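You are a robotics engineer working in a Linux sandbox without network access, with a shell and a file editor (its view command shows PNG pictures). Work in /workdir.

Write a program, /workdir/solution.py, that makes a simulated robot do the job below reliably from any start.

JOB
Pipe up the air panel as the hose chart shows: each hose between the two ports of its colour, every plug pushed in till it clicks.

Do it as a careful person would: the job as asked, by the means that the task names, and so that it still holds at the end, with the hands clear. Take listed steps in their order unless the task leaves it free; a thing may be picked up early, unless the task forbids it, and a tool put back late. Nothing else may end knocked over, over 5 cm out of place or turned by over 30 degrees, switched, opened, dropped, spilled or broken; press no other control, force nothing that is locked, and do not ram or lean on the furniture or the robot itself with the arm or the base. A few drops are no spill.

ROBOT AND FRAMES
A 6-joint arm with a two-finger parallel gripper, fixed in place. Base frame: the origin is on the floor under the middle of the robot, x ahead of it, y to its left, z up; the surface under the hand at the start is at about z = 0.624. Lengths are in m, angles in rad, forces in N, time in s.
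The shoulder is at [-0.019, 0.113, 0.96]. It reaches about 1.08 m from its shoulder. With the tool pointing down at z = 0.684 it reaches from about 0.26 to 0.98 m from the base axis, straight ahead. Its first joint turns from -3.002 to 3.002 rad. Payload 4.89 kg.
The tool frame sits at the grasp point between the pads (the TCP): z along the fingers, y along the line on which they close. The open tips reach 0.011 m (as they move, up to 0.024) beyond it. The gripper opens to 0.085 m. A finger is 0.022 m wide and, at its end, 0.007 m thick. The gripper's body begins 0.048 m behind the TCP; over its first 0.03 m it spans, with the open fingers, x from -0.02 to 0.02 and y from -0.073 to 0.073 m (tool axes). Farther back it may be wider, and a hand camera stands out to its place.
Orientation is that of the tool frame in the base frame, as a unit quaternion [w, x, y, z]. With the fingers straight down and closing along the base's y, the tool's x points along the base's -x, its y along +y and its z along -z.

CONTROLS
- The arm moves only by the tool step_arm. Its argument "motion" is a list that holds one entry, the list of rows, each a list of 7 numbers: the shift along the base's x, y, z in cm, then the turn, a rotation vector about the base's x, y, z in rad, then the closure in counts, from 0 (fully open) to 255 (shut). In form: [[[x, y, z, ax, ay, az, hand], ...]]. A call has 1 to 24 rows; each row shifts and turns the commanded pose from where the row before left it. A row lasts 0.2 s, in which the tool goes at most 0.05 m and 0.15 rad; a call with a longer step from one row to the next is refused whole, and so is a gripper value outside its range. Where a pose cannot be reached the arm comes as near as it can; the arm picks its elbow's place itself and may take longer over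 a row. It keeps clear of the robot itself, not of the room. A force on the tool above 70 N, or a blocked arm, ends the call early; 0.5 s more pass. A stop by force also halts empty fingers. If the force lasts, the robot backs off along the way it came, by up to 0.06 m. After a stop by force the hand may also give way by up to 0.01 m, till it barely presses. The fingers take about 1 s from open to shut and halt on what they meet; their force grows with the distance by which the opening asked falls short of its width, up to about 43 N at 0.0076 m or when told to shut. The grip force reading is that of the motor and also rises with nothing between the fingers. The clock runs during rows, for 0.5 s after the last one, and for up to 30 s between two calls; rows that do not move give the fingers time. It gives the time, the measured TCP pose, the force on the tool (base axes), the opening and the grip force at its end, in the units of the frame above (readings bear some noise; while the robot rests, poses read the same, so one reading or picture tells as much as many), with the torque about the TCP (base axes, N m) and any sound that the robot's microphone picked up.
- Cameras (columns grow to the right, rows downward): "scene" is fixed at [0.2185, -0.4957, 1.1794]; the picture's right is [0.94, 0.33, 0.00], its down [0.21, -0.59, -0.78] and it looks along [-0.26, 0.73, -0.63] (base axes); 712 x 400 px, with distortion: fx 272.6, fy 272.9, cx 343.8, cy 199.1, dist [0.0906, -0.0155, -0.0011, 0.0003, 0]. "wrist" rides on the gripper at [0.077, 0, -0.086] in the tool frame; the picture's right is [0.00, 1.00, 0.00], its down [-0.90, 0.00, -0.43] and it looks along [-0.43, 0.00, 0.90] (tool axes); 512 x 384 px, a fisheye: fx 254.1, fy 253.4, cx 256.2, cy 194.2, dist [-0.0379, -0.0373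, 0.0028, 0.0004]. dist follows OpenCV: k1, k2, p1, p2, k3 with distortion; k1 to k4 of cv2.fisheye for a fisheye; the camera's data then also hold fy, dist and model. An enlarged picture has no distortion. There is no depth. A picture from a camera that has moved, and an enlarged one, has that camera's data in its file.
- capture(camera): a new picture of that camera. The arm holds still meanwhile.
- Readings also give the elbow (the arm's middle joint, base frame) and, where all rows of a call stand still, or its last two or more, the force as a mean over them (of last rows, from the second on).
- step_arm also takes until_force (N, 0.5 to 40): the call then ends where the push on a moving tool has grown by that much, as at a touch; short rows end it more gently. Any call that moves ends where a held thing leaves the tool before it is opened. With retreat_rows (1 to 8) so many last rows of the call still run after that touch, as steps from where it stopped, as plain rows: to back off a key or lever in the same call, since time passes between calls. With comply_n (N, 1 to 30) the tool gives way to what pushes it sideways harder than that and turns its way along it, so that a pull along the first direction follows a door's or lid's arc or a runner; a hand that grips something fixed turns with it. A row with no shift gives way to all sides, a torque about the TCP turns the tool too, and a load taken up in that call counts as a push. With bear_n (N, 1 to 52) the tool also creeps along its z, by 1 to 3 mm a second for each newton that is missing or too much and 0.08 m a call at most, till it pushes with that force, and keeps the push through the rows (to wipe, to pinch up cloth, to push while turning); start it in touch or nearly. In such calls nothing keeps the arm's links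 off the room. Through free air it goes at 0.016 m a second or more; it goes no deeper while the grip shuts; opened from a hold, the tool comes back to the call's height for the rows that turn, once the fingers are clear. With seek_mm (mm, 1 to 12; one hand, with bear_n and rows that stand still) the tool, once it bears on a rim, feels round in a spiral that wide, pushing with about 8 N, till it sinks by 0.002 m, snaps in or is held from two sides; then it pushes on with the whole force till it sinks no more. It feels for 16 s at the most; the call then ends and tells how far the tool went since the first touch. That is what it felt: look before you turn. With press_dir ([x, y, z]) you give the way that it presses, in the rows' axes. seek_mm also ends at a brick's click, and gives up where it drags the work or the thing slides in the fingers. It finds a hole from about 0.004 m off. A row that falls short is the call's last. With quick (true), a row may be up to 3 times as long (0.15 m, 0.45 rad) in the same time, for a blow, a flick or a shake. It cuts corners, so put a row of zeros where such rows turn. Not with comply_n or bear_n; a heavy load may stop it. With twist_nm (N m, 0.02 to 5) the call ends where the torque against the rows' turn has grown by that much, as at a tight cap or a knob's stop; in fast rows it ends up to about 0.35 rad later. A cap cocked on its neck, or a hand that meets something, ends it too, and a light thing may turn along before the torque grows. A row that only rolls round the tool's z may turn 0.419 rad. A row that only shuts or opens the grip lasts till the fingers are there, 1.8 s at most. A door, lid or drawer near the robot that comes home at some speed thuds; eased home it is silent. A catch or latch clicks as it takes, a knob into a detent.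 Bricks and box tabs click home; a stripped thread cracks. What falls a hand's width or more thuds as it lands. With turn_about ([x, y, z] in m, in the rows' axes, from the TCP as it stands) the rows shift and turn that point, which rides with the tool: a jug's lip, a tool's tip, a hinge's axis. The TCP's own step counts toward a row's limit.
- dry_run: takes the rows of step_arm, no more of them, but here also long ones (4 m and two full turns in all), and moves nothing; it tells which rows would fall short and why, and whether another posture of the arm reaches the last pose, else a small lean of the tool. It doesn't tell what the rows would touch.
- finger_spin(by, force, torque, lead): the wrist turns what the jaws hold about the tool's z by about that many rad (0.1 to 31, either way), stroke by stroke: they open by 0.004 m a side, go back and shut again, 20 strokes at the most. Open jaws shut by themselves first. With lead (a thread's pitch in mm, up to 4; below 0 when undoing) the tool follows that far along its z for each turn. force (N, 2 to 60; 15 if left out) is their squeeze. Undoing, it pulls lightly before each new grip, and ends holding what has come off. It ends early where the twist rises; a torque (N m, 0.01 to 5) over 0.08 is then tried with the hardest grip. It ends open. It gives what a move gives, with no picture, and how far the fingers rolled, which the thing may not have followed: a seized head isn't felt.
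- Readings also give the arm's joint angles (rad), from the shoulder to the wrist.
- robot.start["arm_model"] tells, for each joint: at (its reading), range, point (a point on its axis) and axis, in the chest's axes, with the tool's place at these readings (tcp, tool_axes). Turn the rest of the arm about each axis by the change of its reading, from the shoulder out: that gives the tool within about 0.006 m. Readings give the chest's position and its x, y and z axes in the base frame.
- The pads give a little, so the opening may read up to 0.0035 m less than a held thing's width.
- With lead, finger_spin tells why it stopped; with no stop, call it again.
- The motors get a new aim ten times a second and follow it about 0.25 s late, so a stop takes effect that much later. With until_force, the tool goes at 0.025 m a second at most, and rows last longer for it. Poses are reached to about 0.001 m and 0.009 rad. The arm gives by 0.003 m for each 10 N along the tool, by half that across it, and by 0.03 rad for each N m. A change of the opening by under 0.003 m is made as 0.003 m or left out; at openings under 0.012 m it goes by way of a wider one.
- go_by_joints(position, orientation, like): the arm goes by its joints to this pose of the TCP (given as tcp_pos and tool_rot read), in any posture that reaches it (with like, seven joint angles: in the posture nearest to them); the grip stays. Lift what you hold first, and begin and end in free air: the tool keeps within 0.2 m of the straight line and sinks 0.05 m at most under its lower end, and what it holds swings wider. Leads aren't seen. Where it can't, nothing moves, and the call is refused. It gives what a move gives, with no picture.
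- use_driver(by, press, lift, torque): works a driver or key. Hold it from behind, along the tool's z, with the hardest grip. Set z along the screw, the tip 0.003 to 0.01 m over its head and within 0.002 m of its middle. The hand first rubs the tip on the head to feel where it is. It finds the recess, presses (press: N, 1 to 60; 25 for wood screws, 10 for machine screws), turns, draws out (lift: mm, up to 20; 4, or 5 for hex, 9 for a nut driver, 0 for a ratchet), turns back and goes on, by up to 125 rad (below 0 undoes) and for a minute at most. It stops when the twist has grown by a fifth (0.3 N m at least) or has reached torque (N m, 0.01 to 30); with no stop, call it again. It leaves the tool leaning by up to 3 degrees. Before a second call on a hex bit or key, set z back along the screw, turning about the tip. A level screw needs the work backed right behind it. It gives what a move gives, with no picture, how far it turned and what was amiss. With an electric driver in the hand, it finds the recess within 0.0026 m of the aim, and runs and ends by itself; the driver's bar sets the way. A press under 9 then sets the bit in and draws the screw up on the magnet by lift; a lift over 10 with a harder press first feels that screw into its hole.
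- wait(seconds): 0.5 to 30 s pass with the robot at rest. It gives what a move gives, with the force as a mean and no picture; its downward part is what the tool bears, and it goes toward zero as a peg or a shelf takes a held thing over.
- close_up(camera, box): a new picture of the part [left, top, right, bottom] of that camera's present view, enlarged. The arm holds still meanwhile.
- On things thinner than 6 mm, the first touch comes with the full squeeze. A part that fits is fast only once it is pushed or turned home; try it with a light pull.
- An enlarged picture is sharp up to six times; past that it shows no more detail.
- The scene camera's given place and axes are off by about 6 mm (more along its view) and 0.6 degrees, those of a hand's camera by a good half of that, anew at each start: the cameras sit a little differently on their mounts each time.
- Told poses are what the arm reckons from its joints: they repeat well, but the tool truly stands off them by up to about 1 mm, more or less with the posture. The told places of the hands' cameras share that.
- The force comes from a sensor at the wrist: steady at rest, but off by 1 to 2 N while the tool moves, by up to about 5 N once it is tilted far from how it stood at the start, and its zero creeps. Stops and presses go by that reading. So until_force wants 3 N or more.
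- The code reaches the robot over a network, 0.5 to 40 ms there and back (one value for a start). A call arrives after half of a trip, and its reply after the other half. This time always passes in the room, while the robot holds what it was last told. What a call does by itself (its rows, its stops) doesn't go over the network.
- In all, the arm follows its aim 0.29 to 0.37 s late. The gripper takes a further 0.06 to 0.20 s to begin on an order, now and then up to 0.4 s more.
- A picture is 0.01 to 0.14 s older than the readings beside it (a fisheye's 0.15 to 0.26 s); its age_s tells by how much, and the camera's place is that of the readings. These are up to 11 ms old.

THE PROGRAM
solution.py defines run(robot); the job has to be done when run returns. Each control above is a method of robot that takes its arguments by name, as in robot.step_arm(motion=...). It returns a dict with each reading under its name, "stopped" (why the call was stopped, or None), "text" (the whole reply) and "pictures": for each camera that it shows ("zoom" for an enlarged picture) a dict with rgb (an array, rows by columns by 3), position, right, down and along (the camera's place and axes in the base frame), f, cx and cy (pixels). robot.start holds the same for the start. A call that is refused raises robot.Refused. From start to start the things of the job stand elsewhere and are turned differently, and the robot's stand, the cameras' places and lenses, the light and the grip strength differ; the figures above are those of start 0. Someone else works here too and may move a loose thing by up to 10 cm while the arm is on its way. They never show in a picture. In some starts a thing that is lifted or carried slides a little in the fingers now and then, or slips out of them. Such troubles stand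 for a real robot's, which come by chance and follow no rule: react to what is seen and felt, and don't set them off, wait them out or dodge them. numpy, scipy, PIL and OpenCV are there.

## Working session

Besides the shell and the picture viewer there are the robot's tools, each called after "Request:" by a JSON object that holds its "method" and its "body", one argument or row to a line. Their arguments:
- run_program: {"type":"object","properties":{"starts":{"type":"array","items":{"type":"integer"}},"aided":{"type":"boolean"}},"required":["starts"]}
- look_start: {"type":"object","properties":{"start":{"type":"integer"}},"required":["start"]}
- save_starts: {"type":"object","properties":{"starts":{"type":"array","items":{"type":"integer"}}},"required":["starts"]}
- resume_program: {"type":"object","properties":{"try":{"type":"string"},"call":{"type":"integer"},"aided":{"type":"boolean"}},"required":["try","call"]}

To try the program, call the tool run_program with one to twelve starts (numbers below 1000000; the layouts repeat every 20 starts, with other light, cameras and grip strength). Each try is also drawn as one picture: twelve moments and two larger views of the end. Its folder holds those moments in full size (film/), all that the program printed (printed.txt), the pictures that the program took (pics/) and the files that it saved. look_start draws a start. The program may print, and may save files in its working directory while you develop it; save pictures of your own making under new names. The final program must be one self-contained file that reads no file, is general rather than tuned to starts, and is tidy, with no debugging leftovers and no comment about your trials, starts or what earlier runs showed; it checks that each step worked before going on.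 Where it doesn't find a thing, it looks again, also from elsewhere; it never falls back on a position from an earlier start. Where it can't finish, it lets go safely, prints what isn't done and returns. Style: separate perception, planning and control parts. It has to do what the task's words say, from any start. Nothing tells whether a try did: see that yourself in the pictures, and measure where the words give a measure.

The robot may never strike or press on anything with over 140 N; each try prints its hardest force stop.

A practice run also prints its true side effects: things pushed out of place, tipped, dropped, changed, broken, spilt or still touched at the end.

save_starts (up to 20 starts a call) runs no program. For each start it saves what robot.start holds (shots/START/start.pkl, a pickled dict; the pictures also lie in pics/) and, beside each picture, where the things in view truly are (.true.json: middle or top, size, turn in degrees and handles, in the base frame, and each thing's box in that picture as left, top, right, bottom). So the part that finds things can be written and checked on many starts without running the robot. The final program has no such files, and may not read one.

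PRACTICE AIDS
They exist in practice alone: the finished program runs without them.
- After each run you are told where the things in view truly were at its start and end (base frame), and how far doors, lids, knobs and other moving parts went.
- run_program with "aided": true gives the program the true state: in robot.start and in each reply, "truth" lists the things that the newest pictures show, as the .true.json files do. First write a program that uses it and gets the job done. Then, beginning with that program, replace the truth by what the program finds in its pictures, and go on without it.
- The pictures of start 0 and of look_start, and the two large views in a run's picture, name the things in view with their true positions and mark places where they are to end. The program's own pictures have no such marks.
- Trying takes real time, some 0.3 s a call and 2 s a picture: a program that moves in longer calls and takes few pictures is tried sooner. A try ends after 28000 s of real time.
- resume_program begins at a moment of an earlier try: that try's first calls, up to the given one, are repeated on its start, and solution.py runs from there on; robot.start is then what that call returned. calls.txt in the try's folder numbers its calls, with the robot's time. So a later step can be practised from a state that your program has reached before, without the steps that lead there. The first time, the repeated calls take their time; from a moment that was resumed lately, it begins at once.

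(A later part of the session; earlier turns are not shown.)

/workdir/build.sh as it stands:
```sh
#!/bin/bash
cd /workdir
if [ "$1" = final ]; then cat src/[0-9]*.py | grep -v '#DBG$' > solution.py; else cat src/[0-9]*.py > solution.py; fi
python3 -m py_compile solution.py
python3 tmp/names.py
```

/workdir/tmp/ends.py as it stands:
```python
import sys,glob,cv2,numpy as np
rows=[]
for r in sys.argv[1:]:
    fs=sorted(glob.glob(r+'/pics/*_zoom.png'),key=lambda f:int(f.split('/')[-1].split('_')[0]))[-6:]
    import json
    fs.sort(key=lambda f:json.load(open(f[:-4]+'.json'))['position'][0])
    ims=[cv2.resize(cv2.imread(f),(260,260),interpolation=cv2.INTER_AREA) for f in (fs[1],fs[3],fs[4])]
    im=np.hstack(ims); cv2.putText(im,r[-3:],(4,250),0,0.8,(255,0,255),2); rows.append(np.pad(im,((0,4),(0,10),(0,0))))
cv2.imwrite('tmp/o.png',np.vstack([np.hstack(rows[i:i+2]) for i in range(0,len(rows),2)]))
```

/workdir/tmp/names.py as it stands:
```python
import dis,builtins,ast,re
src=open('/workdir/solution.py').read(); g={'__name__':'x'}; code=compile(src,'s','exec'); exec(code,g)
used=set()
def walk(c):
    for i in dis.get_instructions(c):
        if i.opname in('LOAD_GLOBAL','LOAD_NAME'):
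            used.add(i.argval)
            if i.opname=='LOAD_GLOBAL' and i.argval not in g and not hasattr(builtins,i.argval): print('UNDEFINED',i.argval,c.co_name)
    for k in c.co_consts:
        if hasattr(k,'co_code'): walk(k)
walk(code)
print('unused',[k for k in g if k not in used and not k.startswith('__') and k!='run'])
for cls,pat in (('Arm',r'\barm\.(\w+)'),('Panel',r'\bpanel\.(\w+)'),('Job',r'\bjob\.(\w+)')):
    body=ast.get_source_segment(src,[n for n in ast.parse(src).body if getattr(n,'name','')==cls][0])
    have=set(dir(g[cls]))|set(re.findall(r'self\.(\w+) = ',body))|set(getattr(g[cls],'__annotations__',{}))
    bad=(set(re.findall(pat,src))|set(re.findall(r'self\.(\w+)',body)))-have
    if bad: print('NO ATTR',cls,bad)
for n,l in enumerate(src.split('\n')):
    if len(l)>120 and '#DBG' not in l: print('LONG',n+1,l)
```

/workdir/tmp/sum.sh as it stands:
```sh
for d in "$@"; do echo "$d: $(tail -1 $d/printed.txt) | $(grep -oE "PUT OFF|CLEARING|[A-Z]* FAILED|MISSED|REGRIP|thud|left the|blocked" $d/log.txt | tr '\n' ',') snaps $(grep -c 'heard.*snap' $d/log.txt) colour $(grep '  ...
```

Request:
{"method": "run_program", "body": {
  "starts": [67,78,1075,1112,123,63]
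}}

```text
start 67: the program ran to its end; ended at 1451 s after 788 calls; force stops 0; side effects: none; picture: runs/037_start67/film.png
truly, at the start (base frame, m): yellow hose middle [0.165, 0.563, 0.63]; yellow plug middle [0.169, 0.7, 0.633], turned -15.0 degrees; yellow plug middle [0.231, 0.684, 0.633], turned -15.0 degrees; blue hose middle [0.198, 0.486, 0.633]; blue plug middle [0.264, 0.592, 0.635], turned 157.0 degrees; blue plug middle [0.307, 0.562, 0.633], turned 119.0 degrees; green hose middle [0.297, 0.41, 0.63]; green plug middle [0.38, 0.517, 0.633], turned -50.0 degrees; green plug middle [0.416, 0.477, 0.633], turned -50.0 degrees; black hose middle [0.383, 0.379, 0.63]; black plug middle [0.477, 0.478, 0.633], turned -58.0 degrees; black plug middle [0.512, 0.424, 0.633], turned -57.0 degrees; red hose middle [0.504, 0.266, 0.632]; red plug middle [0.573, 0.388, 0.633], turned -41.0 degrees; red plug middle [0.612, 0.343, 0.633], turned -39.0 degrees; orange hose middle [0.501, 0.17, 0.633]
truly, at the end (base frame, m): yellow hose middle [0.456, 0.4, 0.65]; yellow plug middle [0.494, 0.537, 0.671], turned -38.0 degrees; yellow plug middle [0.58, 0.469, 0.671], turned -39.0 degrees; blue hose middle [0.378, 0.479, 0.653]; blue plug middle [0.548, 0.494, 0.671], turned 140.0 degrees; blue plug middle [0.353, 0.649, 0.671], turned 143.0 degrees; green hose middle [0.611, 0.278, 0.65]; green plug middle [0.642, 0.419, 0.671], turned -38.0 degrees; green plug middle [0.744, 0.338, 0.671], turned -39.0 degrees; black hose middle [0.269, 0.551, 0.651]; black plug middle [0.29, 0.698, 0.671], turned -38.0 degrees; black plug middle [0.407, 0.606, 0.671], turned -39.0 degrees; red hose middle [0.572, 0.308, 0.657]; red plug middle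 [0.697, 0.376, 0.671], turned 142.0 degrees; red plug middle [0.611, 0.444, 0.671], turned 142.0 degrees; orange hose middle [0.312, 0.52, 0.651]
Done: every plug clicked into its port and is seen there.
rounds 18

start 78: the program ran to its end; ended at 1173 s after 646 calls; force stops 0; side effects: none; picture: runs/037_start78/film.png
truly, at the start (base frame, m): yellow hose middle [0.126, 0.631, 0.621]; yellow plug middle [0.231, 0.718, 0.624], turned -64.0 degrees; yellow plug middle [0.26, 0.661, 0.624], turned -64.0 degrees; blue hose middle [0.26, 0.481, 0.621]; blue plug middle [0.328, 0.599, 0.624], turned -44.0 degrees; blue plug middle [0.375, 0.555, 0.624], turned -43.0 degrees; green hose middle [0.398, 0.442, 0.621]; green plug middle [0.439, 0.573, 0.624], turned -31.0 degrees; green plug middle [0.494, 0.54, 0.624], turned -31.0 degrees; black hose middle [0.464, 0.39, 0.621]; black plug middle [0.527, 0.511, 0.624], turned -41.0 degrees; black plug middle [0.576, 0.47, 0.624], turned -41.0 degrees; red hose middle [0.559, 0.281, 0.621]; red plug middle [0.612, 0.406, 0.624], turned -36.0 degrees; red plug middle [0.665, 0.368, 0.624], turned -37.0 degrees; orange hose middle [0.594, 0.188, 0.621]
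truly, at the end (base frame, m): yellow hose middle [0.473, 0.446, 0.641]; yellow plug middle [0.508, 0.584, 0.662], turned -37.0 degrees; yellow plug middle [0.595, 0.518, 0.662], turned -38.0 degrees; blue hose middle [0.394, 0.523, 0.642]; blue plug middle [0.365, 0.693, 0.662], turned -36.0 degrees; blue plug middle [0.563, 0.542, 0.662], turned -39.0 degrees; green hose middle [0.632, 0.326, 0.645]; green plug middle [0.659, 0.469, 0.662], turned -37.0 degrees; green plug middle [0.762, 0.391, 0.662], turned -38.0 degrees; black hose middle [0.283, 0.594, 0.642]; black plug middle [0.301, 0.742, 0.662], turned -37.0 degrees; black plug middle [0.42, 0.651, 0.662], turned -38.0 degrees; red hose middle [0.593, 0.356, 0.641]; red plug middle [0.627, 0.494, 0.662], turned -37.0 degrees; red plug middle [0.714, 0.427, 0.662], turned -38.0 degrees; orange hose middle [0.328, 0.562, 0.644]
Done: every plug clicked into its port and is seen there.
rounds 14

start 1075: the program ran to its end; ended at 1306 s after 684 calls; force stops 0; side effects: none; picture: runs/037_start1075/film.png
truly, at the start (base frame, m): yellow hose middle [0.371, 0.592, 0.618]; yellow plug middle [0.445, 0.707, 0.621], turned -46.0 degrees; yellow plug middle [0.49, 0.661, 0.621], turned -46.0 degrees; blue hose middle [0.419, 0.392, 0.619]; blue plug middle [0.519, 0.488, 0.621], turned -61.0 degrees; blue plug middle [0.56, 0.405, 0.621], turned -72.0 degrees; green hose middle [0.529, 0.385, 0.618]; green plug middle [0.593, 0.506, 0.621], turned -41.0 degrees; green plug middle [0.641, 0.464, 0.621], turned -41.0 degrees; black hose middle [0.565, 0.286, 0.618]; black plug middle [0.673, 0.37, 0.621], turned -65.0 degrees; black plug middle [0.7, 0.312, 0.621], turned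 -65.0 degrees; red hose middle [0.703, 0.156, 0.624]; red plug middle [0.748, 0.283, 0.621], turned -34.0 degrees; red plug middle [0.801, 0.249, 0.621], turned -36.0 degrees; orange hose middle [0.646, 0.137, 0.618]
truly, at the end (base frame, m): yellow hose middle [0.625, 0.365, 0.639]; yellow plug middle [0.691, 0.49, 0.659], turned -50.0 degrees; yellow plug middle [0.761, 0.405, 0.659], turned -51.0 degrees; blue hose middle [0.566, 0.457, 0.637]; blue plug middle [0.577, 0.628, 0.659], turned -49.0 degrees; blue plug middle [0.735, 0.436, 0.659], turned -52.0 degrees; green hose middle [0.752, 0.212, 0.638]; green plug middle [0.812, 0.343, 0.659], turned -50.0 degrees; green plug middle [0.895, 0.243, 0.659], turned -50.0 degrees; black hose middle [0.475, 0.55, 0.638]; black plug middle [0.526, 0.69, 0.659], turned -50.0 degrees; black plug middle [0.621, 0.575, 0.659], turned -51.0 degrees; red hose middle [0.724, 0.248, 0.642]; red plug middle [0.787, 0.374, 0.659], turned -50.0 degrees; red plug middle [0.856, 0.289, 0.659], turned -51.0 degrees; orange hose middle [0.511, 0.509, 0.641]
Done: every plug clicked into its port and is seen there.
rounds 15

start 1112: the program ran to its end; ended at 1483 s after 835 calls; force stops 0; side effects: none; picture: runs/037_start1112/film.png
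truly, at the start (base frame, m): yellow hose middle [0.234, 0.712, 0.617]; yellow plug middle [0.303, 0.831, 0.62], turned -44.0 degrees; yellow plug middle [0.349, 0.787, 0.62], turned -44.0 degrees; blue hose middle [0.366, 0.572, 0.617]; blue plug middle [0.39, 0.707, 0.62], turned -24.0 degrees; blue plug middle [0.448, 0.681, 0.62], turned -24.0 degrees; green hose middle [0.462, 0.539, 0.617]; green plug middle [0.508, 0.665, 0.62], turned -35.0 degrees; green plug middle [0.559, 0.638, 0.62], turned -32.0 degrees; black hose middle [0.492, 0.438, 0.618]; black plug middle [0.584, 0.533, 0.62], turned 142.0 degrees; black plug middle [0.61, 0.484, 0.622], turned 102.0 degrees; red hose middle [0.636, 0.342, 0.618]; red plug middle [0.669, 0.473, 0.62], turned -26.0 degrees; red plug middle [0.701, 0.457, 0.62], turned -16.0 degrees; orange hose middle [0.673, 0.278, 0.618]
truly, at the end (base frame, m): yellow hose middle [0.509, 0.549, 0.638]; yellow plug middle [0.569, 0.677, 0.658], turned -47.0 degrees; yellow plug middle [0.644, 0.596, 0.658], turned -47.0 degrees; blue hose middle [0.445, 0.636, 0.642]; blue plug middle [0.446, 0.808, 0.658], turned -46.0 degrees; blue plug middle [0.616, 0.626, 0.658], turned -48.0 degrees; green hose middle [0.647, 0.402, 0.637]; green plug middle [0.698, 0.538, 0.658], turned -47.0 degrees; green plug middle [0.786, 0.443, 0.658], turned -48.0 degrees; black hose middle [0.35, 0.723, 0.639]; black plug middle [0.494, 0.757, 0.658], turned 132.0 degrees; black plug middle [0.392, 0.867, 0.658], turned 134.0 degrees; red hose middle [0.61, 0.44, 0.64]; red plug middle [0.746, 0.486, 0.658], turned 133.0 degrees; red plug middle [0.671, 0.567, 0.658], turned 133.0 degrees; orange hose middle [0.388, 0.685, 0.637]
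Done: every plug clicked into its port and is seen there.
rounds 22

start 123: the program ran to its end; ended at 1255 s after 671 calls; force stops 0; side effects: none; picture: runs/037_start123/film.png
truly, at the start (base frame, m): yellow hose middle [0.201, 0.594, 0.614]; yellow plug middle [0.213, 0.726, 0.617], turned -11.0 degrees; yellow plug middle [0.275, 0.714, 0.617], turned -11.0 degrees; blue hose middle [0.239, 0.511, 0.614]; blue plug middle [0.271, 0.644, 0.617], turned -27.0 degrees; blue plug middle [0.328, 0.615, 0.617], turned -27.0 degrees; green hose middle [0.352, 0.45, 0.616]; green plug middle [0.413, 0.576, 0.617], turned -39.0 degrees; green plug middle [0.455, 0.532, 0.617], turned -35.0 degrees; black hose middle [0.396, 0.39, 0.616]; black plug middle [0.482, 0.491, 0.618], turned -57.0 degrees; black plug middle [0.528, 0.444, 0.617], turned -56.0 degrees; red hose middle [0.493, 0.258, 0.614]; red plug middle [0.531, 0.39, 0.617], turned -29.0 degrees; red plug middle [0.587, 0.358, 0.617], turned -29.0 degrees; orange hose middle [0.621, 0.232, 0.614]
truly, at the end (base frame, m): yellow hose middle [0.442, 0.46, 0.634]; yellow plug middle [0.495, 0.585, 0.655], turned -41.0 degrees; yellow plug middle [0.578, 0.513, 0.655], turned -41.0 degrees; blue hose middle [0.377, 0.531, 0.636]; blue plug middle [0.36, 0.703, 0.655], turned -39.0 degrees; blue plug middle [0.548, 0.539, 0.655], turned -43.0 degrees; green hose middle [0.601, 0.321, 0.636]; green plug middle [0.639, 0.46, 0.655], turned -40.0 degrees; green plug middle [0.737, 0.375, 0.655], turned -41.0 degrees; black hose middle [0.271, 0.609, 0.635]; black plug middle [0.299, 0.756, 0.655], turned -40.0 degrees; black plug middle [0.412, 0.657, 0.655], turned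 -42.0 degrees; red hose middle [0.564, 0.353, 0.634]; red plug middle [0.608, 0.487, 0.655], turned -41.0 degrees; red plug middle [0.691, 0.415, 0.655], turned -41.0 degrees; orange hose middle [0.314, 0.574, 0.638]
Done: every plug clicked into its port and is seen there.
rounds 15

start 63: the program ran to its end; ended at 1280 s after 691 calls; force stops 0; side effects: none; picture: runs/037_start63/film.png
truly, at the start (base frame, m): yellow hose middle [0.201, 0.594, 0.631]; yellow plug middle [0.213, 0.726, 0.634], turned -11.0 degrees; yellow plug middle [0.276, 0.714, 0.634], turned -11.0 degrees; blue hose middle [0.24, 0.511, 0.631]; blue plug middle [0.271, 0.644, 0.634], turned -27.0 degrees; blue plug middle [0.328, 0.615, 0.634], turned -27.0 degrees; green hose middle [0.352, 0.45, 0.632]; green plug middle [0.413, 0.576, 0.634], turned -39.0 degrees; green plug middle [0.455, 0.532, 0.634], turned -35.0 degrees; black hose middle [0.396, 0.39, 0.632]; black plug middle [0.482, 0.491, 0.634], turned -57.0 degrees; black plug middle [0.528, 0.443, 0.634], turned -56.0 degrees; red hose middle [0.494, 0.258, 0.631]; red plug middle [0.531, 0.389, 0.634], turned -29.0 degrees; red plug middle [0.587, 0.358, 0.634], turned -29.0 degrees; orange hose middle [0.621, 0.232, 0.631]
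truly, at the end (base frame, m): yellow hose middle [0.443, 0.458, 0.651]; yellow plug middle [0.495, 0.585, 0.672], turned -41.0 degrees; yellow plug middle [0.578, 0.513, 0.672], turned -41.0 degrees; blue hose middle [0.376, 0.532, 0.655]; blue plug middle [0.36, 0.703, 0.672], turned -40.0 degrees; blue plug middle [0.548, 0.539, 0.672], turned -42.0 degrees; green hose middle [0.601, 0.321, 0.654]; green plug middle [0.639, 0.46, 0.672], turned -41.0 degrees; green plug middle [0.736, 0.375, 0.672], turned -41.0 degrees; black hose middle [0.271, 0.609, 0.65]; black plug middle [0.299, 0.756, 0.672], turned -40.0 degrees; black plug middle [0.412, 0.657, 0.672], turned -42.0 degrees; red hose middle [0.564, 0.352, 0.651]; red plug middle [0.608, 0.486, 0.672], turned -41.0 degrees; red plug middle [0.691, 0.414, 0.672], turned -42.0 degrees; orange hose middle [0.315, 0.574, 0.654]
Done: every plug clicked into its port and is seen there.
rounds 16
```

```bash
cd /workdir && bash tmp/sum.sh runs/037_* | cut -c1-260; grep -B2 "PLUG FAILED" runs/037_*/log.txt | grep held | cut -c1-160; python3 tmp/ends.py runs/032_*; ./build.sh final && grep -c DBG solution.py; awk 'length>120' solution.py | wc -l; md5sum solution.py; cp solution.py tmp/final_038.py
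```

```text
runs/037_start1075: rounds 15 | CLEARING,thud, snaps 12 colour 1.0 sits 0.8 margin  0.30  hold  3.2
runs/037_start1112: rounds 22 | PUT OFF,PUT OFF,PUT OFF,PUT OFF,PUT OFF,PUT OFF,MISSED,PICK FAILED,CLEARING, snaps 12 colour 1.0 sits 0.9 margin  0.33  hold  3.1
runs/037_start123: rounds 15 | PUT OFF, snaps 12 colour 0.92 sits 0.6 margin  0.34  hold  3.2
runs/037_start63: rounds 16 | PUT OFF,PUT OFF, snaps 12 colour 0.92 sits 0.9 margin  0.31  hold  3.1
runs/037_start67: rounds 18 | PUT OFF,PLUG FAILED,MISSED,MISSED,MISSED,PUT OFF,PUT OFF,CLEARING, snaps 12 colour 1.0 sits 0.9 margin  0.25  hold  3.0
runs/037_start78: rounds 14 | CLEARING,thud, snaps 12 colour 1.0 sits 0.4 margin  0.25  hold  3.2
runs/037_start67/log.txt-   held 14 0.0132 [ 2.4  0.  18.4] pitch 19 margin 0.42 score 3.4
unused []
0
0
863a6118d26890e7c879de70a93985c6  solution.py
```

Request:
{"method": "run_program", "body": {
  "starts": [130,131,132,133,134,135,136,137,138,139]
}}

```text
start 130: the program ran to its end; ended at 1156 s after 617 calls; force stops 0; side effects: none; picture: runs/038_start130/film.png
truly, at the start (base frame, m): yellow hose middle [0.309, 0.563, 0.624]; yellow plug middle [0.333, 0.698, 0.625], turned -22.0 degrees; yellow plug middle [0.395, 0.672, 0.625], turned -27.0 degrees; blue hose middle [0.29, 0.536, 0.627]; blue plug middle [0.418, 0.573, 0.626], turned -86.0 degrees; blue plug middle [0.424, 0.539, 0.625], turned -76.0 degrees; green hose middle [0.396, 0.468, 0.622]; green plug middle [0.506, 0.549, 0.625], turned -67.0 degrees; green plug middle [0.531, 0.49, 0.625], turned -67.0 degrees; black hose middle [0.526, 0.361, 0.624]; black plug middle [0.594, 0.479, 0.625], turned -42.0 degrees; black plug middle [0.634, 0.442,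 0.626], turned -42.0 degrees; red hose middle [0.543, 0.285, 0.624]; red plug middle [0.667, 0.337, 0.625], turned -80.0 degrees; red plug middle [0.679, 0.285, 0.625], turned -78.0 degrees; orange hose middle [0.715, 0.112, 0.622]
truly, at the end (base frame, m): yellow hose middle [0.547, 0.399, 0.643]; yellow plug middle [0.612, 0.525, 0.663], turned -50.0 degrees; yellow plug middle [0.682, 0.44, 0.664], turned -51.0 degrees; blue hose middle [0.486, 0.494, 0.645]; blue plug middle [0.656, 0.472, 0.664], turned 128.0 degrees; blue plug middle [0.498, 0.664, 0.664], turned 130.0 degrees; green hose middle [0.673, 0.246, 0.645]; green plug middle [0.733, 0.378, 0.664], turned -50.0 degrees; green plug middle [0.815, 0.278, 0.663], turned -51.0 degrees; black hose middle [0.396, 0.586, 0.644]; black plug middle [0.447, 0.726, 0.664], turned -51.0 degrees; black plug middle [0.542, 0.611, 0.664], turned -51.0 degrees; red hose middle [0.642, 0.284, 0.642]; red plug middle [0.707, 0.409, 0.663], turned -50.0 degrees; red plug middle [0.777, 0.325, 0.663], turned -51.0 degrees; orange hose middle [0.433, 0.545, 0.643]
Done: every plug clicked into its port and is seen there.

start 131: the program ran to its end; ended at 1360 s after 783 calls; force stops 0; side effects: none; picture: runs/038_start131/film.png
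truly, at the start (base frame, m): yellow hose middle [0.35, 0.469, 0.624]; yellow plug middle [0.319, 0.61, 0.625], turned 2.0 degrees; yellow plug middle [0.42, 0.591, 0.625], turned -18.0 degrees; blue hose middle [0.378, 0.382, 0.624]; blue plug middle [0.47, 0.481, 0.628], turned -53.0 degrees; blue plug middle [0.5, 0.438, 0.625], turned -52.0 degrees; green hose middle [0.404, 0.48, 0.626]; green plug middle [0.527, 0.543, 0.625], turned -74.0 degrees; green plug middle [0.538, 0.486, 0.625], turned -76.0 degrees; black hose middle [0.52, 0.323, 0.622]; black plug middle [0.584, 0.444, 0.625], turned -41.0 degrees; black plug middle [0.633, 0.402, 0.625], turned -41.0 degrees; red hose middle [0.588, 0.187, 0.622]; red plug middle [0.635, 0.318, 0.625], turned -29.0 degrees; red plug middle [0.669, 0.289, 0.625], turned -24.0 degrees; orange hose middle [0.658, 0.075, 0.623]
truly, at the end (base frame, m): yellow hose middle [0.581, 0.368, 0.64]; yellow plug middle [0.635, 0.498, 0.663], turned -45.0 degrees; yellow plug middle [0.713, 0.42, 0.663], turned -46.0 degrees; blue hose middle [0.512, 0.455, 0.645]; blue plug middle [0.509, 0.625, 0.663], turned -43.0 degrees; blue plug middle [0.684, 0.448, 0.663], turned -46.0 degrees; green hose middle [0.723, 0.224, 0.644]; green plug middle [0.769, 0.362, 0.663], turned -45.0 degrees; green plug middle [0.86, 0.27, 0.663], turned -46.0 degrees; black hose middle [0.413, 0.539, 0.642]; black plug middle [0.453, 0.682, 0.663], turned -44.0 degrees; black plug middle [0.558, 0.576, 0.663], turned -46.0 degrees; red hose middle [0.688, 0.259, 0.642]; red plug middle [0.741, 0.391, 0.663], turned -45.0 degrees; red plug middle [0.818, 0.313, 0.663], turned -46.0 degrees; orange hose middle [0.453, 0.501, 0.65]
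Done: every plug clicked into its port and is seen there.

start 132: the program ran to its end; ended at 1541 s after 915 calls; force stops 0; side effects: none; picture: runs/038_start132/film.png
truly, at the start (base frame, m): yellow hose middle [0.233, 0.712, 0.621]; yellow plug middle [0.302, 0.831, 0.624], turned -44.0 degrees; blue hose middle [0.366, 0.572, 0.621]; blue plug middle [0.389, 0.707, 0.624], turned -24.0 degrees; blue plug middle [0.448, 0.681, 0.624], turned -24.0 degrees; green hose middle [0.462, 0.539, 0.621]; green plug middle [0.508, 0.665, 0.624], turned -35.0 degrees; green plug middle [0.559, 0.638, 0.624], turned -32.0 degrees; black hose middle [0.492, 0.438, 0.622]; black plug middle [0.583, 0.533, 0.624], turned 142.0 degrees; black plug middle [0.61, 0.484, 0.626], turned 102.0 degrees; red hose middle [0.636, 0.343, 0.623]; red plug middle [0.669, 0.473, 0.624], turned -26.0 degrees; red plug middle [0.701, 0.458, 0.624], turned -15.0 degrees; orange hose middle [0.673, 0.278, 0.623]; orange plug middle [0.757, 0.38, 0.625], turned -54.0 degrees
truly, at the end (base frame, m): yellow hose middle [0.508, 0.549, 0.642]; yellow plug middle [0.568, 0.677, 0.662], turned -47.0 degrees; yellow plug middle [0.643, 0.597, 0.662], turned -47.0 degrees; blue hose middle [0.446, 0.637, 0.645]; blue plug middle [0.616, 0.626, 0.662], turned 131.0 degrees; blue plug middle [0.446, 0.809, 0.662], turned 135.0 degrees; green hose middle [0.647, 0.402, 0.642]; green plug middle [0.698, 0.538, 0.662], turned -47.0 degrees; green plug middle [0.786, 0.443, 0.662], turned -48.0 degrees; black hose middle [0.35, 0.723, 0.644]; black plug middle [0.493, 0.758, 0.662], turned 132.0 degrees; black plug middle [0.391, 0.867, 0.662], turned 134.0 degrees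; red hose middle [0.61, 0.441, 0.645]; red plug middle [0.745, 0.487, 0.662], turned 133.0 degrees; red plug middle [0.671, 0.567, 0.662], turned 133.0 degrees; orange hose middle [0.388, 0.685, 0.642]
Done: every plug clicked into its port and is seen there.

start 133: the program ran to its end; ended at 1166 s after 636 calls; force stops 0; side effects: none; picture: runs/038_start133/film.png
truly, at the start (base frame, m): yellow hose middle [0.231, 0.704, 0.628]; yellow plug middle [0.333, 0.796, 0.631], turned -61.0 degrees; yellow plug middle [0.364, 0.74, 0.631], turned -61.0 degrees; blue hose middle [0.395, 0.592, 0.628]; blue plug middle [0.445, 0.72, 0.631], turned -35.0 degrees; blue plug middle [0.497, 0.683, 0.631], turned -35.0 degrees; green hose middle [0.465, 0.454, 0.628]; green plug middle [0.498, 0.587, 0.631], turned -27.0 degrees; green plug middle [0.555, 0.558, 0.631], turned -27.0 degrees; black hose middle [0.549, 0.41, 0.628]; black plug middle [0.611, 0.533, 0.631], turned -40.0 degrees; black plug middle [0.66, 0.491, 0.631], turned -40.0 degrees; red hose middle [0.605, 0.27, 0.628]; red plug middle [0.649, 0.387, 0.631], turned -19.0 degrees; red plug middle [0.71, 0.366, 0.631], turned -19.0 degrees; orange hose middle [0.623, 0.177, 0.628]
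truly, at the end (base frame, m): yellow hose middle [0.555, 0.468, 0.647]; yellow plug middle [0.62, 0.594, 0.669], turned -50.0 degrees; yellow plug middle [0.69, 0.509, 0.669], turned -51.0 degrees; blue hose middle [0.494, 0.561, 0.649]; blue plug middle [0.505, 0.732, 0.669], turned -49.0 degrees; blue plug middle [0.664, 0.54, 0.669], turned -52.0 degrees; green hose middle [0.681, 0.316, 0.649]; green plug middle [0.741, 0.448, 0.669], turned -50.0 degrees; green plug middle [0.824, 0.348, 0.669], turned -51.0 degrees; black hose middle [0.402, 0.655, 0.649]; black plug middle [0.454, 0.794, 0.669], turned -50.0 degrees; black plug middle [0.549, 0.679, 0.669], turned -51.0 degrees; red hose middle [0.637, 0.376, 0.647]; red plug middle [0.715, 0.478, 0.669], turned -50.0 degrees; red plug middle [0.785, 0.394, 0.669], turned -51.0 degrees; orange hose middle [0.442, 0.609, 0.65]
Done: every plug clicked into its port and is seen there.

start 134: the program ran to its end; ended at 1413 s after 782 calls; force stops 0; side effects: none; picture: runs/038_start134/film.png
truly, at the start (base frame, m): yellow hose middle [0.223, 0.496, 0.621]; yellow plug middle [0.322, 0.591, 0.624], turned -60.0 degrees; yellow plug middle [0.355, 0.536, 0.624], turned -60.0 degrees; blue hose middle [0.322, 0.391, 0.621]; blue plug middle [0.394, 0.507, 0.624], turned -45.0 degrees; blue plug middle [0.439, 0.462, 0.624], turned -45.0 degrees; green hose middle [0.405, 0.291, 0.623]; green plug middle [0.481, 0.405, 0.624], turned -45.0 degrees; green plug middle [0.518, 0.365, 0.625], turned -46.0 degrees; black hose middle [0.467, 0.246, 0.623]; black plug middle [0.583, 0.316, 0.624], turned -68.0 degrees; black plug middle [0.587, 0.294, 0.624], turned -55.0 degrees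; red hose middle [0.592, 0.111, 0.625]; red plug middle [0.657, 0.229, 0.624], turned -43.0 degrees; red plug middle [0.705, 0.185, 0.624], turned -43.0 degrees; orange hose middle [0.539, 0.004, 0.621]
truly, at the end (base frame, m): yellow hose middle [0.512, 0.299, 0.641]; yellow plug middle [0.584, 0.421, 0.662], turned -53.0 degrees; yellow plug middle [0.649, 0.333, 0.662], turned -54.0 degrees; blue hose middle [0.457, 0.395, 0.642]; blue plug middle [0.477, 0.566, 0.662], turned -52.0 degrees; blue plug middle [0.625, 0.365, 0.662], turned -55.0 degrees; green hose middle [0.631, 0.138, 0.642]; green plug middle [0.696, 0.268, 0.662], turned -53.0 degrees; green plug middle [0.773, 0.164, 0.662], turned -54.0 degrees; black hose middle [0.37, 0.494, 0.642]; black plug middle [0.429, 0.631, 0.662], turned -53.0 degrees; black plug middle [0.518, 0.51, 0.662], turned -54.0 degrees; red hose middle [0.601, 0.179, 0.644]; red plug middle [0.673, 0.301, 0.662], turned -53.0 degrees; red plug middle [0.738, 0.212, 0.662], turned -54.0 degrees; orange hose middle [0.403, 0.454, 0.643]
Done: every plug clicked into its port and is seen there.

start 135: the program ran to its end; ended at 1221 s after 652 calls; force stops 0; side effects: none; picture: runs/038_start135/film.png
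truly, at the start (base frame, m): yellow hose middle [0.371, 0.592, 0.625]; yellow plug middle [0.445, 0.707, 0.628], turned -46.0 degrees; yellow plug middle [0.49, 0.661, 0.628], turned -46.0 degrees; blue hose middle [0.419, 0.392, 0.626]; blue plug middle [0.519, 0.488, 0.628], turned -61.0 degrees; blue plug middle [0.56, 0.405, 0.628], turned -72.0 degrees; green hose middle [0.529, 0.385, 0.625]; green plug middle [0.593, 0.506, 0.628], turned -41.0 degrees; green plug middle [0.641, 0.464, 0.628], turned -41.0 degrees; black hose middle [0.565, 0.286, 0.625]; black plug middle [0.673, 0.37, 0.628], turned -65.0 degrees; black plug middle [0.7, 0.312, 0.628], turned -65.0 degrees; red hose middle [0.703, 0.156, 0.631]; red plug middle [0.748, 0.283, 0.628], turned -34.0 degrees; red plug middle [0.801, 0.249, 0.628], turned -36.0 degrees; orange hose middle [0.646, 0.137, 0.625]
truly, at the end (base frame, m): yellow hose middle [0.624, 0.366, 0.645]; yellow plug middle [0.691, 0.49, 0.666], turned -50.0 degrees; yellow plug middle [0.761, 0.405, 0.666], turned -51.0 degrees; blue hose middle [0.566, 0.457, 0.644]; blue plug middle [0.577, 0.628, 0.666], turned -49.0 degrees; blue plug middle [0.735, 0.436, 0.666], turned -52.0 degrees; green hose middle [0.752, 0.212, 0.646]; green plug middle [0.812, 0.343, 0.666], turned -50.0 degrees; green plug middle [0.895, 0.243, 0.666], turned -51.0 degrees; black hose middle [0.474, 0.551, 0.646]; black plug middle [0.526, 0.69, 0.666], turned -50.0 degrees; black plug middle [0.621, 0.575, 0.666], turned -51.0 degrees; red hose middle [0.724, 0.247, 0.649]; red plug middle [0.787, 0.374, 0.666], turned -50.0 degrees; red plug middle [0.856, 0.289, 0.666], turned -51.0 degrees; orange hose middle [0.511, 0.507, 0.648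]
Done: every plug clicked into its port and is seen there.

start 136: the program ran to its end; ended at 1204 s after 651 calls; force stops 0; side effects: none; picture: runs/038_start136/film.png
truly, at the start (base frame, m): yellow hose middle [0.25, 0.417, 0.615]; yellow plug middle [0.358, 0.502, 0.618], turned -65.0 degrees; yellow plug middle [0.385, 0.444, 0.618], turned -65.0 degrees; blue hose middle [0.342, 0.37, 0.615]; blue plug middle [0.443, 0.465, 0.618], turned -63.0 degrees; blue plug middle [0.472, 0.408, 0.618], turned -63.0 degrees; green hose middle [0.424, 0.282, 0.615]; green plug middle [0.511, 0.389, 0.618], turned -53.0 degrees; green plug middle [0.55, 0.338, 0.618], turned -52.0 degrees; black hose middle [0.508, 0.21, 0.615]; black plug middle [0.606, 0.306, 0.618], turned -59.0 degrees; black plug middle [0.639, 0.251, 0.618], turned -59.0 degrees; red hose middle [0.565, 0.031, 0.615]; red plug middle [0.604, 0.154, 0.618], turned -34.0 degrees; red plug middle [0.663, 0.134, 0.618], turned -33.0 degrees; orange hose middle [0.609, -0.021, 0.618]
truly, at the end (base frame, m): yellow hose middle [0.54, 0.24, 0.634]; yellow plug middle [0.607, 0.365, 0.656], turned -51.0 degrees; yellow plug middle [0.676, 0.28, 0.656], turned -52.0 degrees; blue hose middle [0.484, 0.331, 0.637]; blue plug middle [0.494, 0.506, 0.656], turned -50.0 degrees; blue plug middle [0.65, 0.311, 0.656], turned -53.0 degrees; green hose middle [0.664, 0.086, 0.637]; green plug middle [0.726, 0.217, 0.656], turned -51.0 degrees; green plug middle [0.807, 0.116, 0.656], turned -52.0 degrees; black hose middle [0.392, 0.428, 0.637]; black plug middle [0.444, 0.568, 0.656], turned -51.0 degrees; black plug middle [0.538, 0.451, 0.656], turned -52.0 degrees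; red hose middle [0.633, 0.125, 0.635]; red plug middle [0.701, 0.248, 0.656], turned -51.0 degrees; red plug middle [0.77, 0.163, 0.656], turned -52.0 degrees; orange hose middle [0.427, 0.387, 0.636]
Done: every plug clicked into its port and is seen there.

start 137: the program ran to its end; ended at 1239 s after 651 calls; force stops 0; side effects: none; picture: runs/038_start137/film.png
truly, at the start (base frame, m): yellow hose middle [0.21, 0.476, 0.615]; yellow plug middle [0.254, 0.605, 0.618], turned -31.0 degrees; yellow plug middle [0.309, 0.573, 0.618], turned -35.0 degrees; blue hose middle [0.324, 0.47, 0.615]; blue plug middle [0.408, 0.579, 0.618], turned -52.0 degrees; blue plug middle [0.447, 0.527, 0.618], turned -52.0 degrees; green hose middle [0.412, 0.326, 0.616]; green plug middle [0.448, 0.459, 0.618], turned -28.0 degrees; green plug middle [0.492, 0.432, 0.618], turned -21.0 degrees; black hose middle [0.462, 0.33, 0.616]; black plug middle [0.562, 0.422, 0.618], turned -59.0 degrees; black plug middle [0.59, 0.376, 0.618], turned -58.0 degrees; red hose middle [0.544, 0.162, 0.615]; red plug middle [0.585, 0.293, 0.618], turned -31.0 degrees; red plug middle [0.64, 0.26, 0.618], turned -31.0 degrees; orange hose middle [0.59, 0.036, 0.615]
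truly, at the end (base frame, m): yellow hose middle [0.471, 0.383, 0.636]; yellow plug middle [0.537, 0.51, 0.656], turned -50.0 degrees; yellow plug middle [0.607, 0.425, 0.656], turned -51.0 degrees; blue hose middle [0.411, 0.477, 0.634]; blue plug middle [0.423, 0.649, 0.656], turned -49.0 degrees; blue plug middle [0.581, 0.456, 0.656], turned -52.0 degrees; green hose middle [0.597, 0.232, 0.636]; green plug middle [0.657, 0.363, 0.656], turned -50.0 degrees; green plug middle [0.74, 0.263, 0.656], turned -51.0 degrees; black hose middle [0.32, 0.57, 0.639]; black plug middle [0.467, 0.595, 0.656], turned 129.0 degrees; black plug middle [0.372, 0.711, 0.656], turned 130.0 degrees; red hose middle [0.566, 0.27, 0.635]; red plug middle [0.632, 0.394, 0.656], turned -50.0 degrees; red plug middle [0.702, 0.309, 0.656], turned -51.0 degrees; orange hose middle [0.357, 0.529, 0.636]
Done: every plug clicked into its port and is seen there.

start 138: the program ran to its end; ended at 1120 s after 616 calls; force stops 0; side effects: none; picture: runs/038_start138/film.png
truly, at the start (base frame, m): yellow hose middle [0.126, 0.631, 0.628]; yellow plug middle [0.231, 0.718, 0.631], turned -64.0 degrees; yellow plug middle [0.26, 0.661, 0.631], turned -64.0 degrees; blue hose middle [0.26, 0.48, 0.628]; blue plug middle [0.328, 0.599, 0.631], turned -44.0 degrees; blue plug middle [0.375, 0.555, 0.631], turned -43.0 degrees; green hose middle [0.398, 0.442, 0.628]; green plug middle [0.439, 0.573, 0.631], turned -31.0 degrees; green plug middle [0.494, 0.54, 0.631], turned -31.0 degrees; black hose middle [0.464, 0.389, 0.628]; black plug middle [0.527, 0.511, 0.631], turned -41.0 degrees; black plug middle [0.576, 0.47, 0.631], turned -41.0 degrees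; red hose middle [0.559, 0.28, 0.628]; red plug middle [0.612, 0.405, 0.631], turned -36.0 degrees; red plug middle [0.665, 0.368, 0.631], turned -37.0 degrees; orange hose middle [0.594, 0.188, 0.628]
truly, at the end (base frame, m): yellow hose middle [0.473, 0.446, 0.648]; yellow plug middle [0.508, 0.584, 0.669], turned -37.0 degrees; yellow plug middle [0.595, 0.518, 0.669], turned -38.0 degrees; blue hose middle [0.394, 0.523, 0.649]; blue plug middle [0.365, 0.693, 0.669], turned -36.0 degrees; blue plug middle [0.563, 0.542, 0.669], turned -39.0 degrees; green hose middle [0.633, 0.326, 0.651]; green plug middle [0.659, 0.469, 0.669], turned -37.0 degrees; green plug middle [0.762, 0.391, 0.669], turned -38.0 degrees; black hose middle [0.283, 0.594, 0.649]; black plug middle [0.301, 0.742, 0.669], turned -37.0 degrees; black plug middle [0.42, 0.651, 0.669], turned -38.0 degrees; red hose middle [0.592, 0.357, 0.647]; red plug middle [0.627, 0.494, 0.669], turned -37.0 degrees; red plug middle [0.715, 0.427, 0.669], turned -38.0 degrees; orange hose middle [0.328, 0.562, 0.651]
Done: every plug clicked into its port and is seen there.

start 139: the program ran to its end; ended at 1170 s after 616 calls; force stops 0; side effects: none; picture: runs/038_start139/film.png
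truly, at the start (base frame, m): yellow hose middle [0.085, 0.588, 0.625]; yellow plug middle [0.197, 0.667, 0.628], turned -68.0 degrees; yellow plug middle [0.22, 0.611, 0.628], turned -66.0 degrees; blue hose middle [0.205, 0.546, 0.625]; blue plug middle [0.301, 0.643, 0.628], turned -56.0 degrees; blue plug middle [0.334, 0.59, 0.628], turned -58.0 degrees; green hose middle [0.329, 0.446, 0.625]; green plug middle [0.413, 0.555, 0.628], turned -51.0 degrees; green plug middle [0.453, 0.505, 0.628], turned -51.0 degrees; black hose middle [0.418, 0.383, 0.625]; black plug middle [0.504, 0.49, 0.628], turned -52.0 degrees; black plug middle [0.544, 0.44, 0.628], turned -52.0 degrees; red hose middle [0.548, 0.32, 0.625]; red plug middle [0.606, 0.444, 0.628], turned -39.0 degrees; red plug middle [0.656, 0.404, 0.628], turned -39.0 degrees; orange hose middle [0.552, 0.191, 0.625]
truly, at the end (base frame, m): yellow hose middle [0.47, 0.443, 0.646]; yellow plug middle [0.513, 0.579, 0.666], turned -40.0 degrees; yellow plug middle [0.596, 0.507, 0.666], turned -41.0 degrees; blue hose middle [0.395, 0.525, 0.644]; blue plug middle [0.377, 0.696, 0.666], turned -39.0 degrees; blue plug middle [0.566, 0.533, 0.666], turned -43.0 degrees; green hose middle [0.621, 0.314, 0.645]; green plug middle [0.657, 0.455, 0.666], turned -40.0 degrees; green plug middle [0.755, 0.37, 0.666], turned -41.0 degrees; black hose middle [0.289, 0.602, 0.646]; black plug middle [0.316, 0.748, 0.666], turned -40.0 degrees; black plug middle [0.43, 0.651, 0.666], turned -42.0 degrees; red hose middle [0.582, 0.347, 0.649]; red plug middle [0.627, 0.481, 0.666], turned -41.0 degrees; red plug middle [0.71, 0.409, 0.666], turned -41.0 degrees; orange hose middle [0.331, 0.568, 0.647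]
Done: every plug clicked into its port and is seen there.
```

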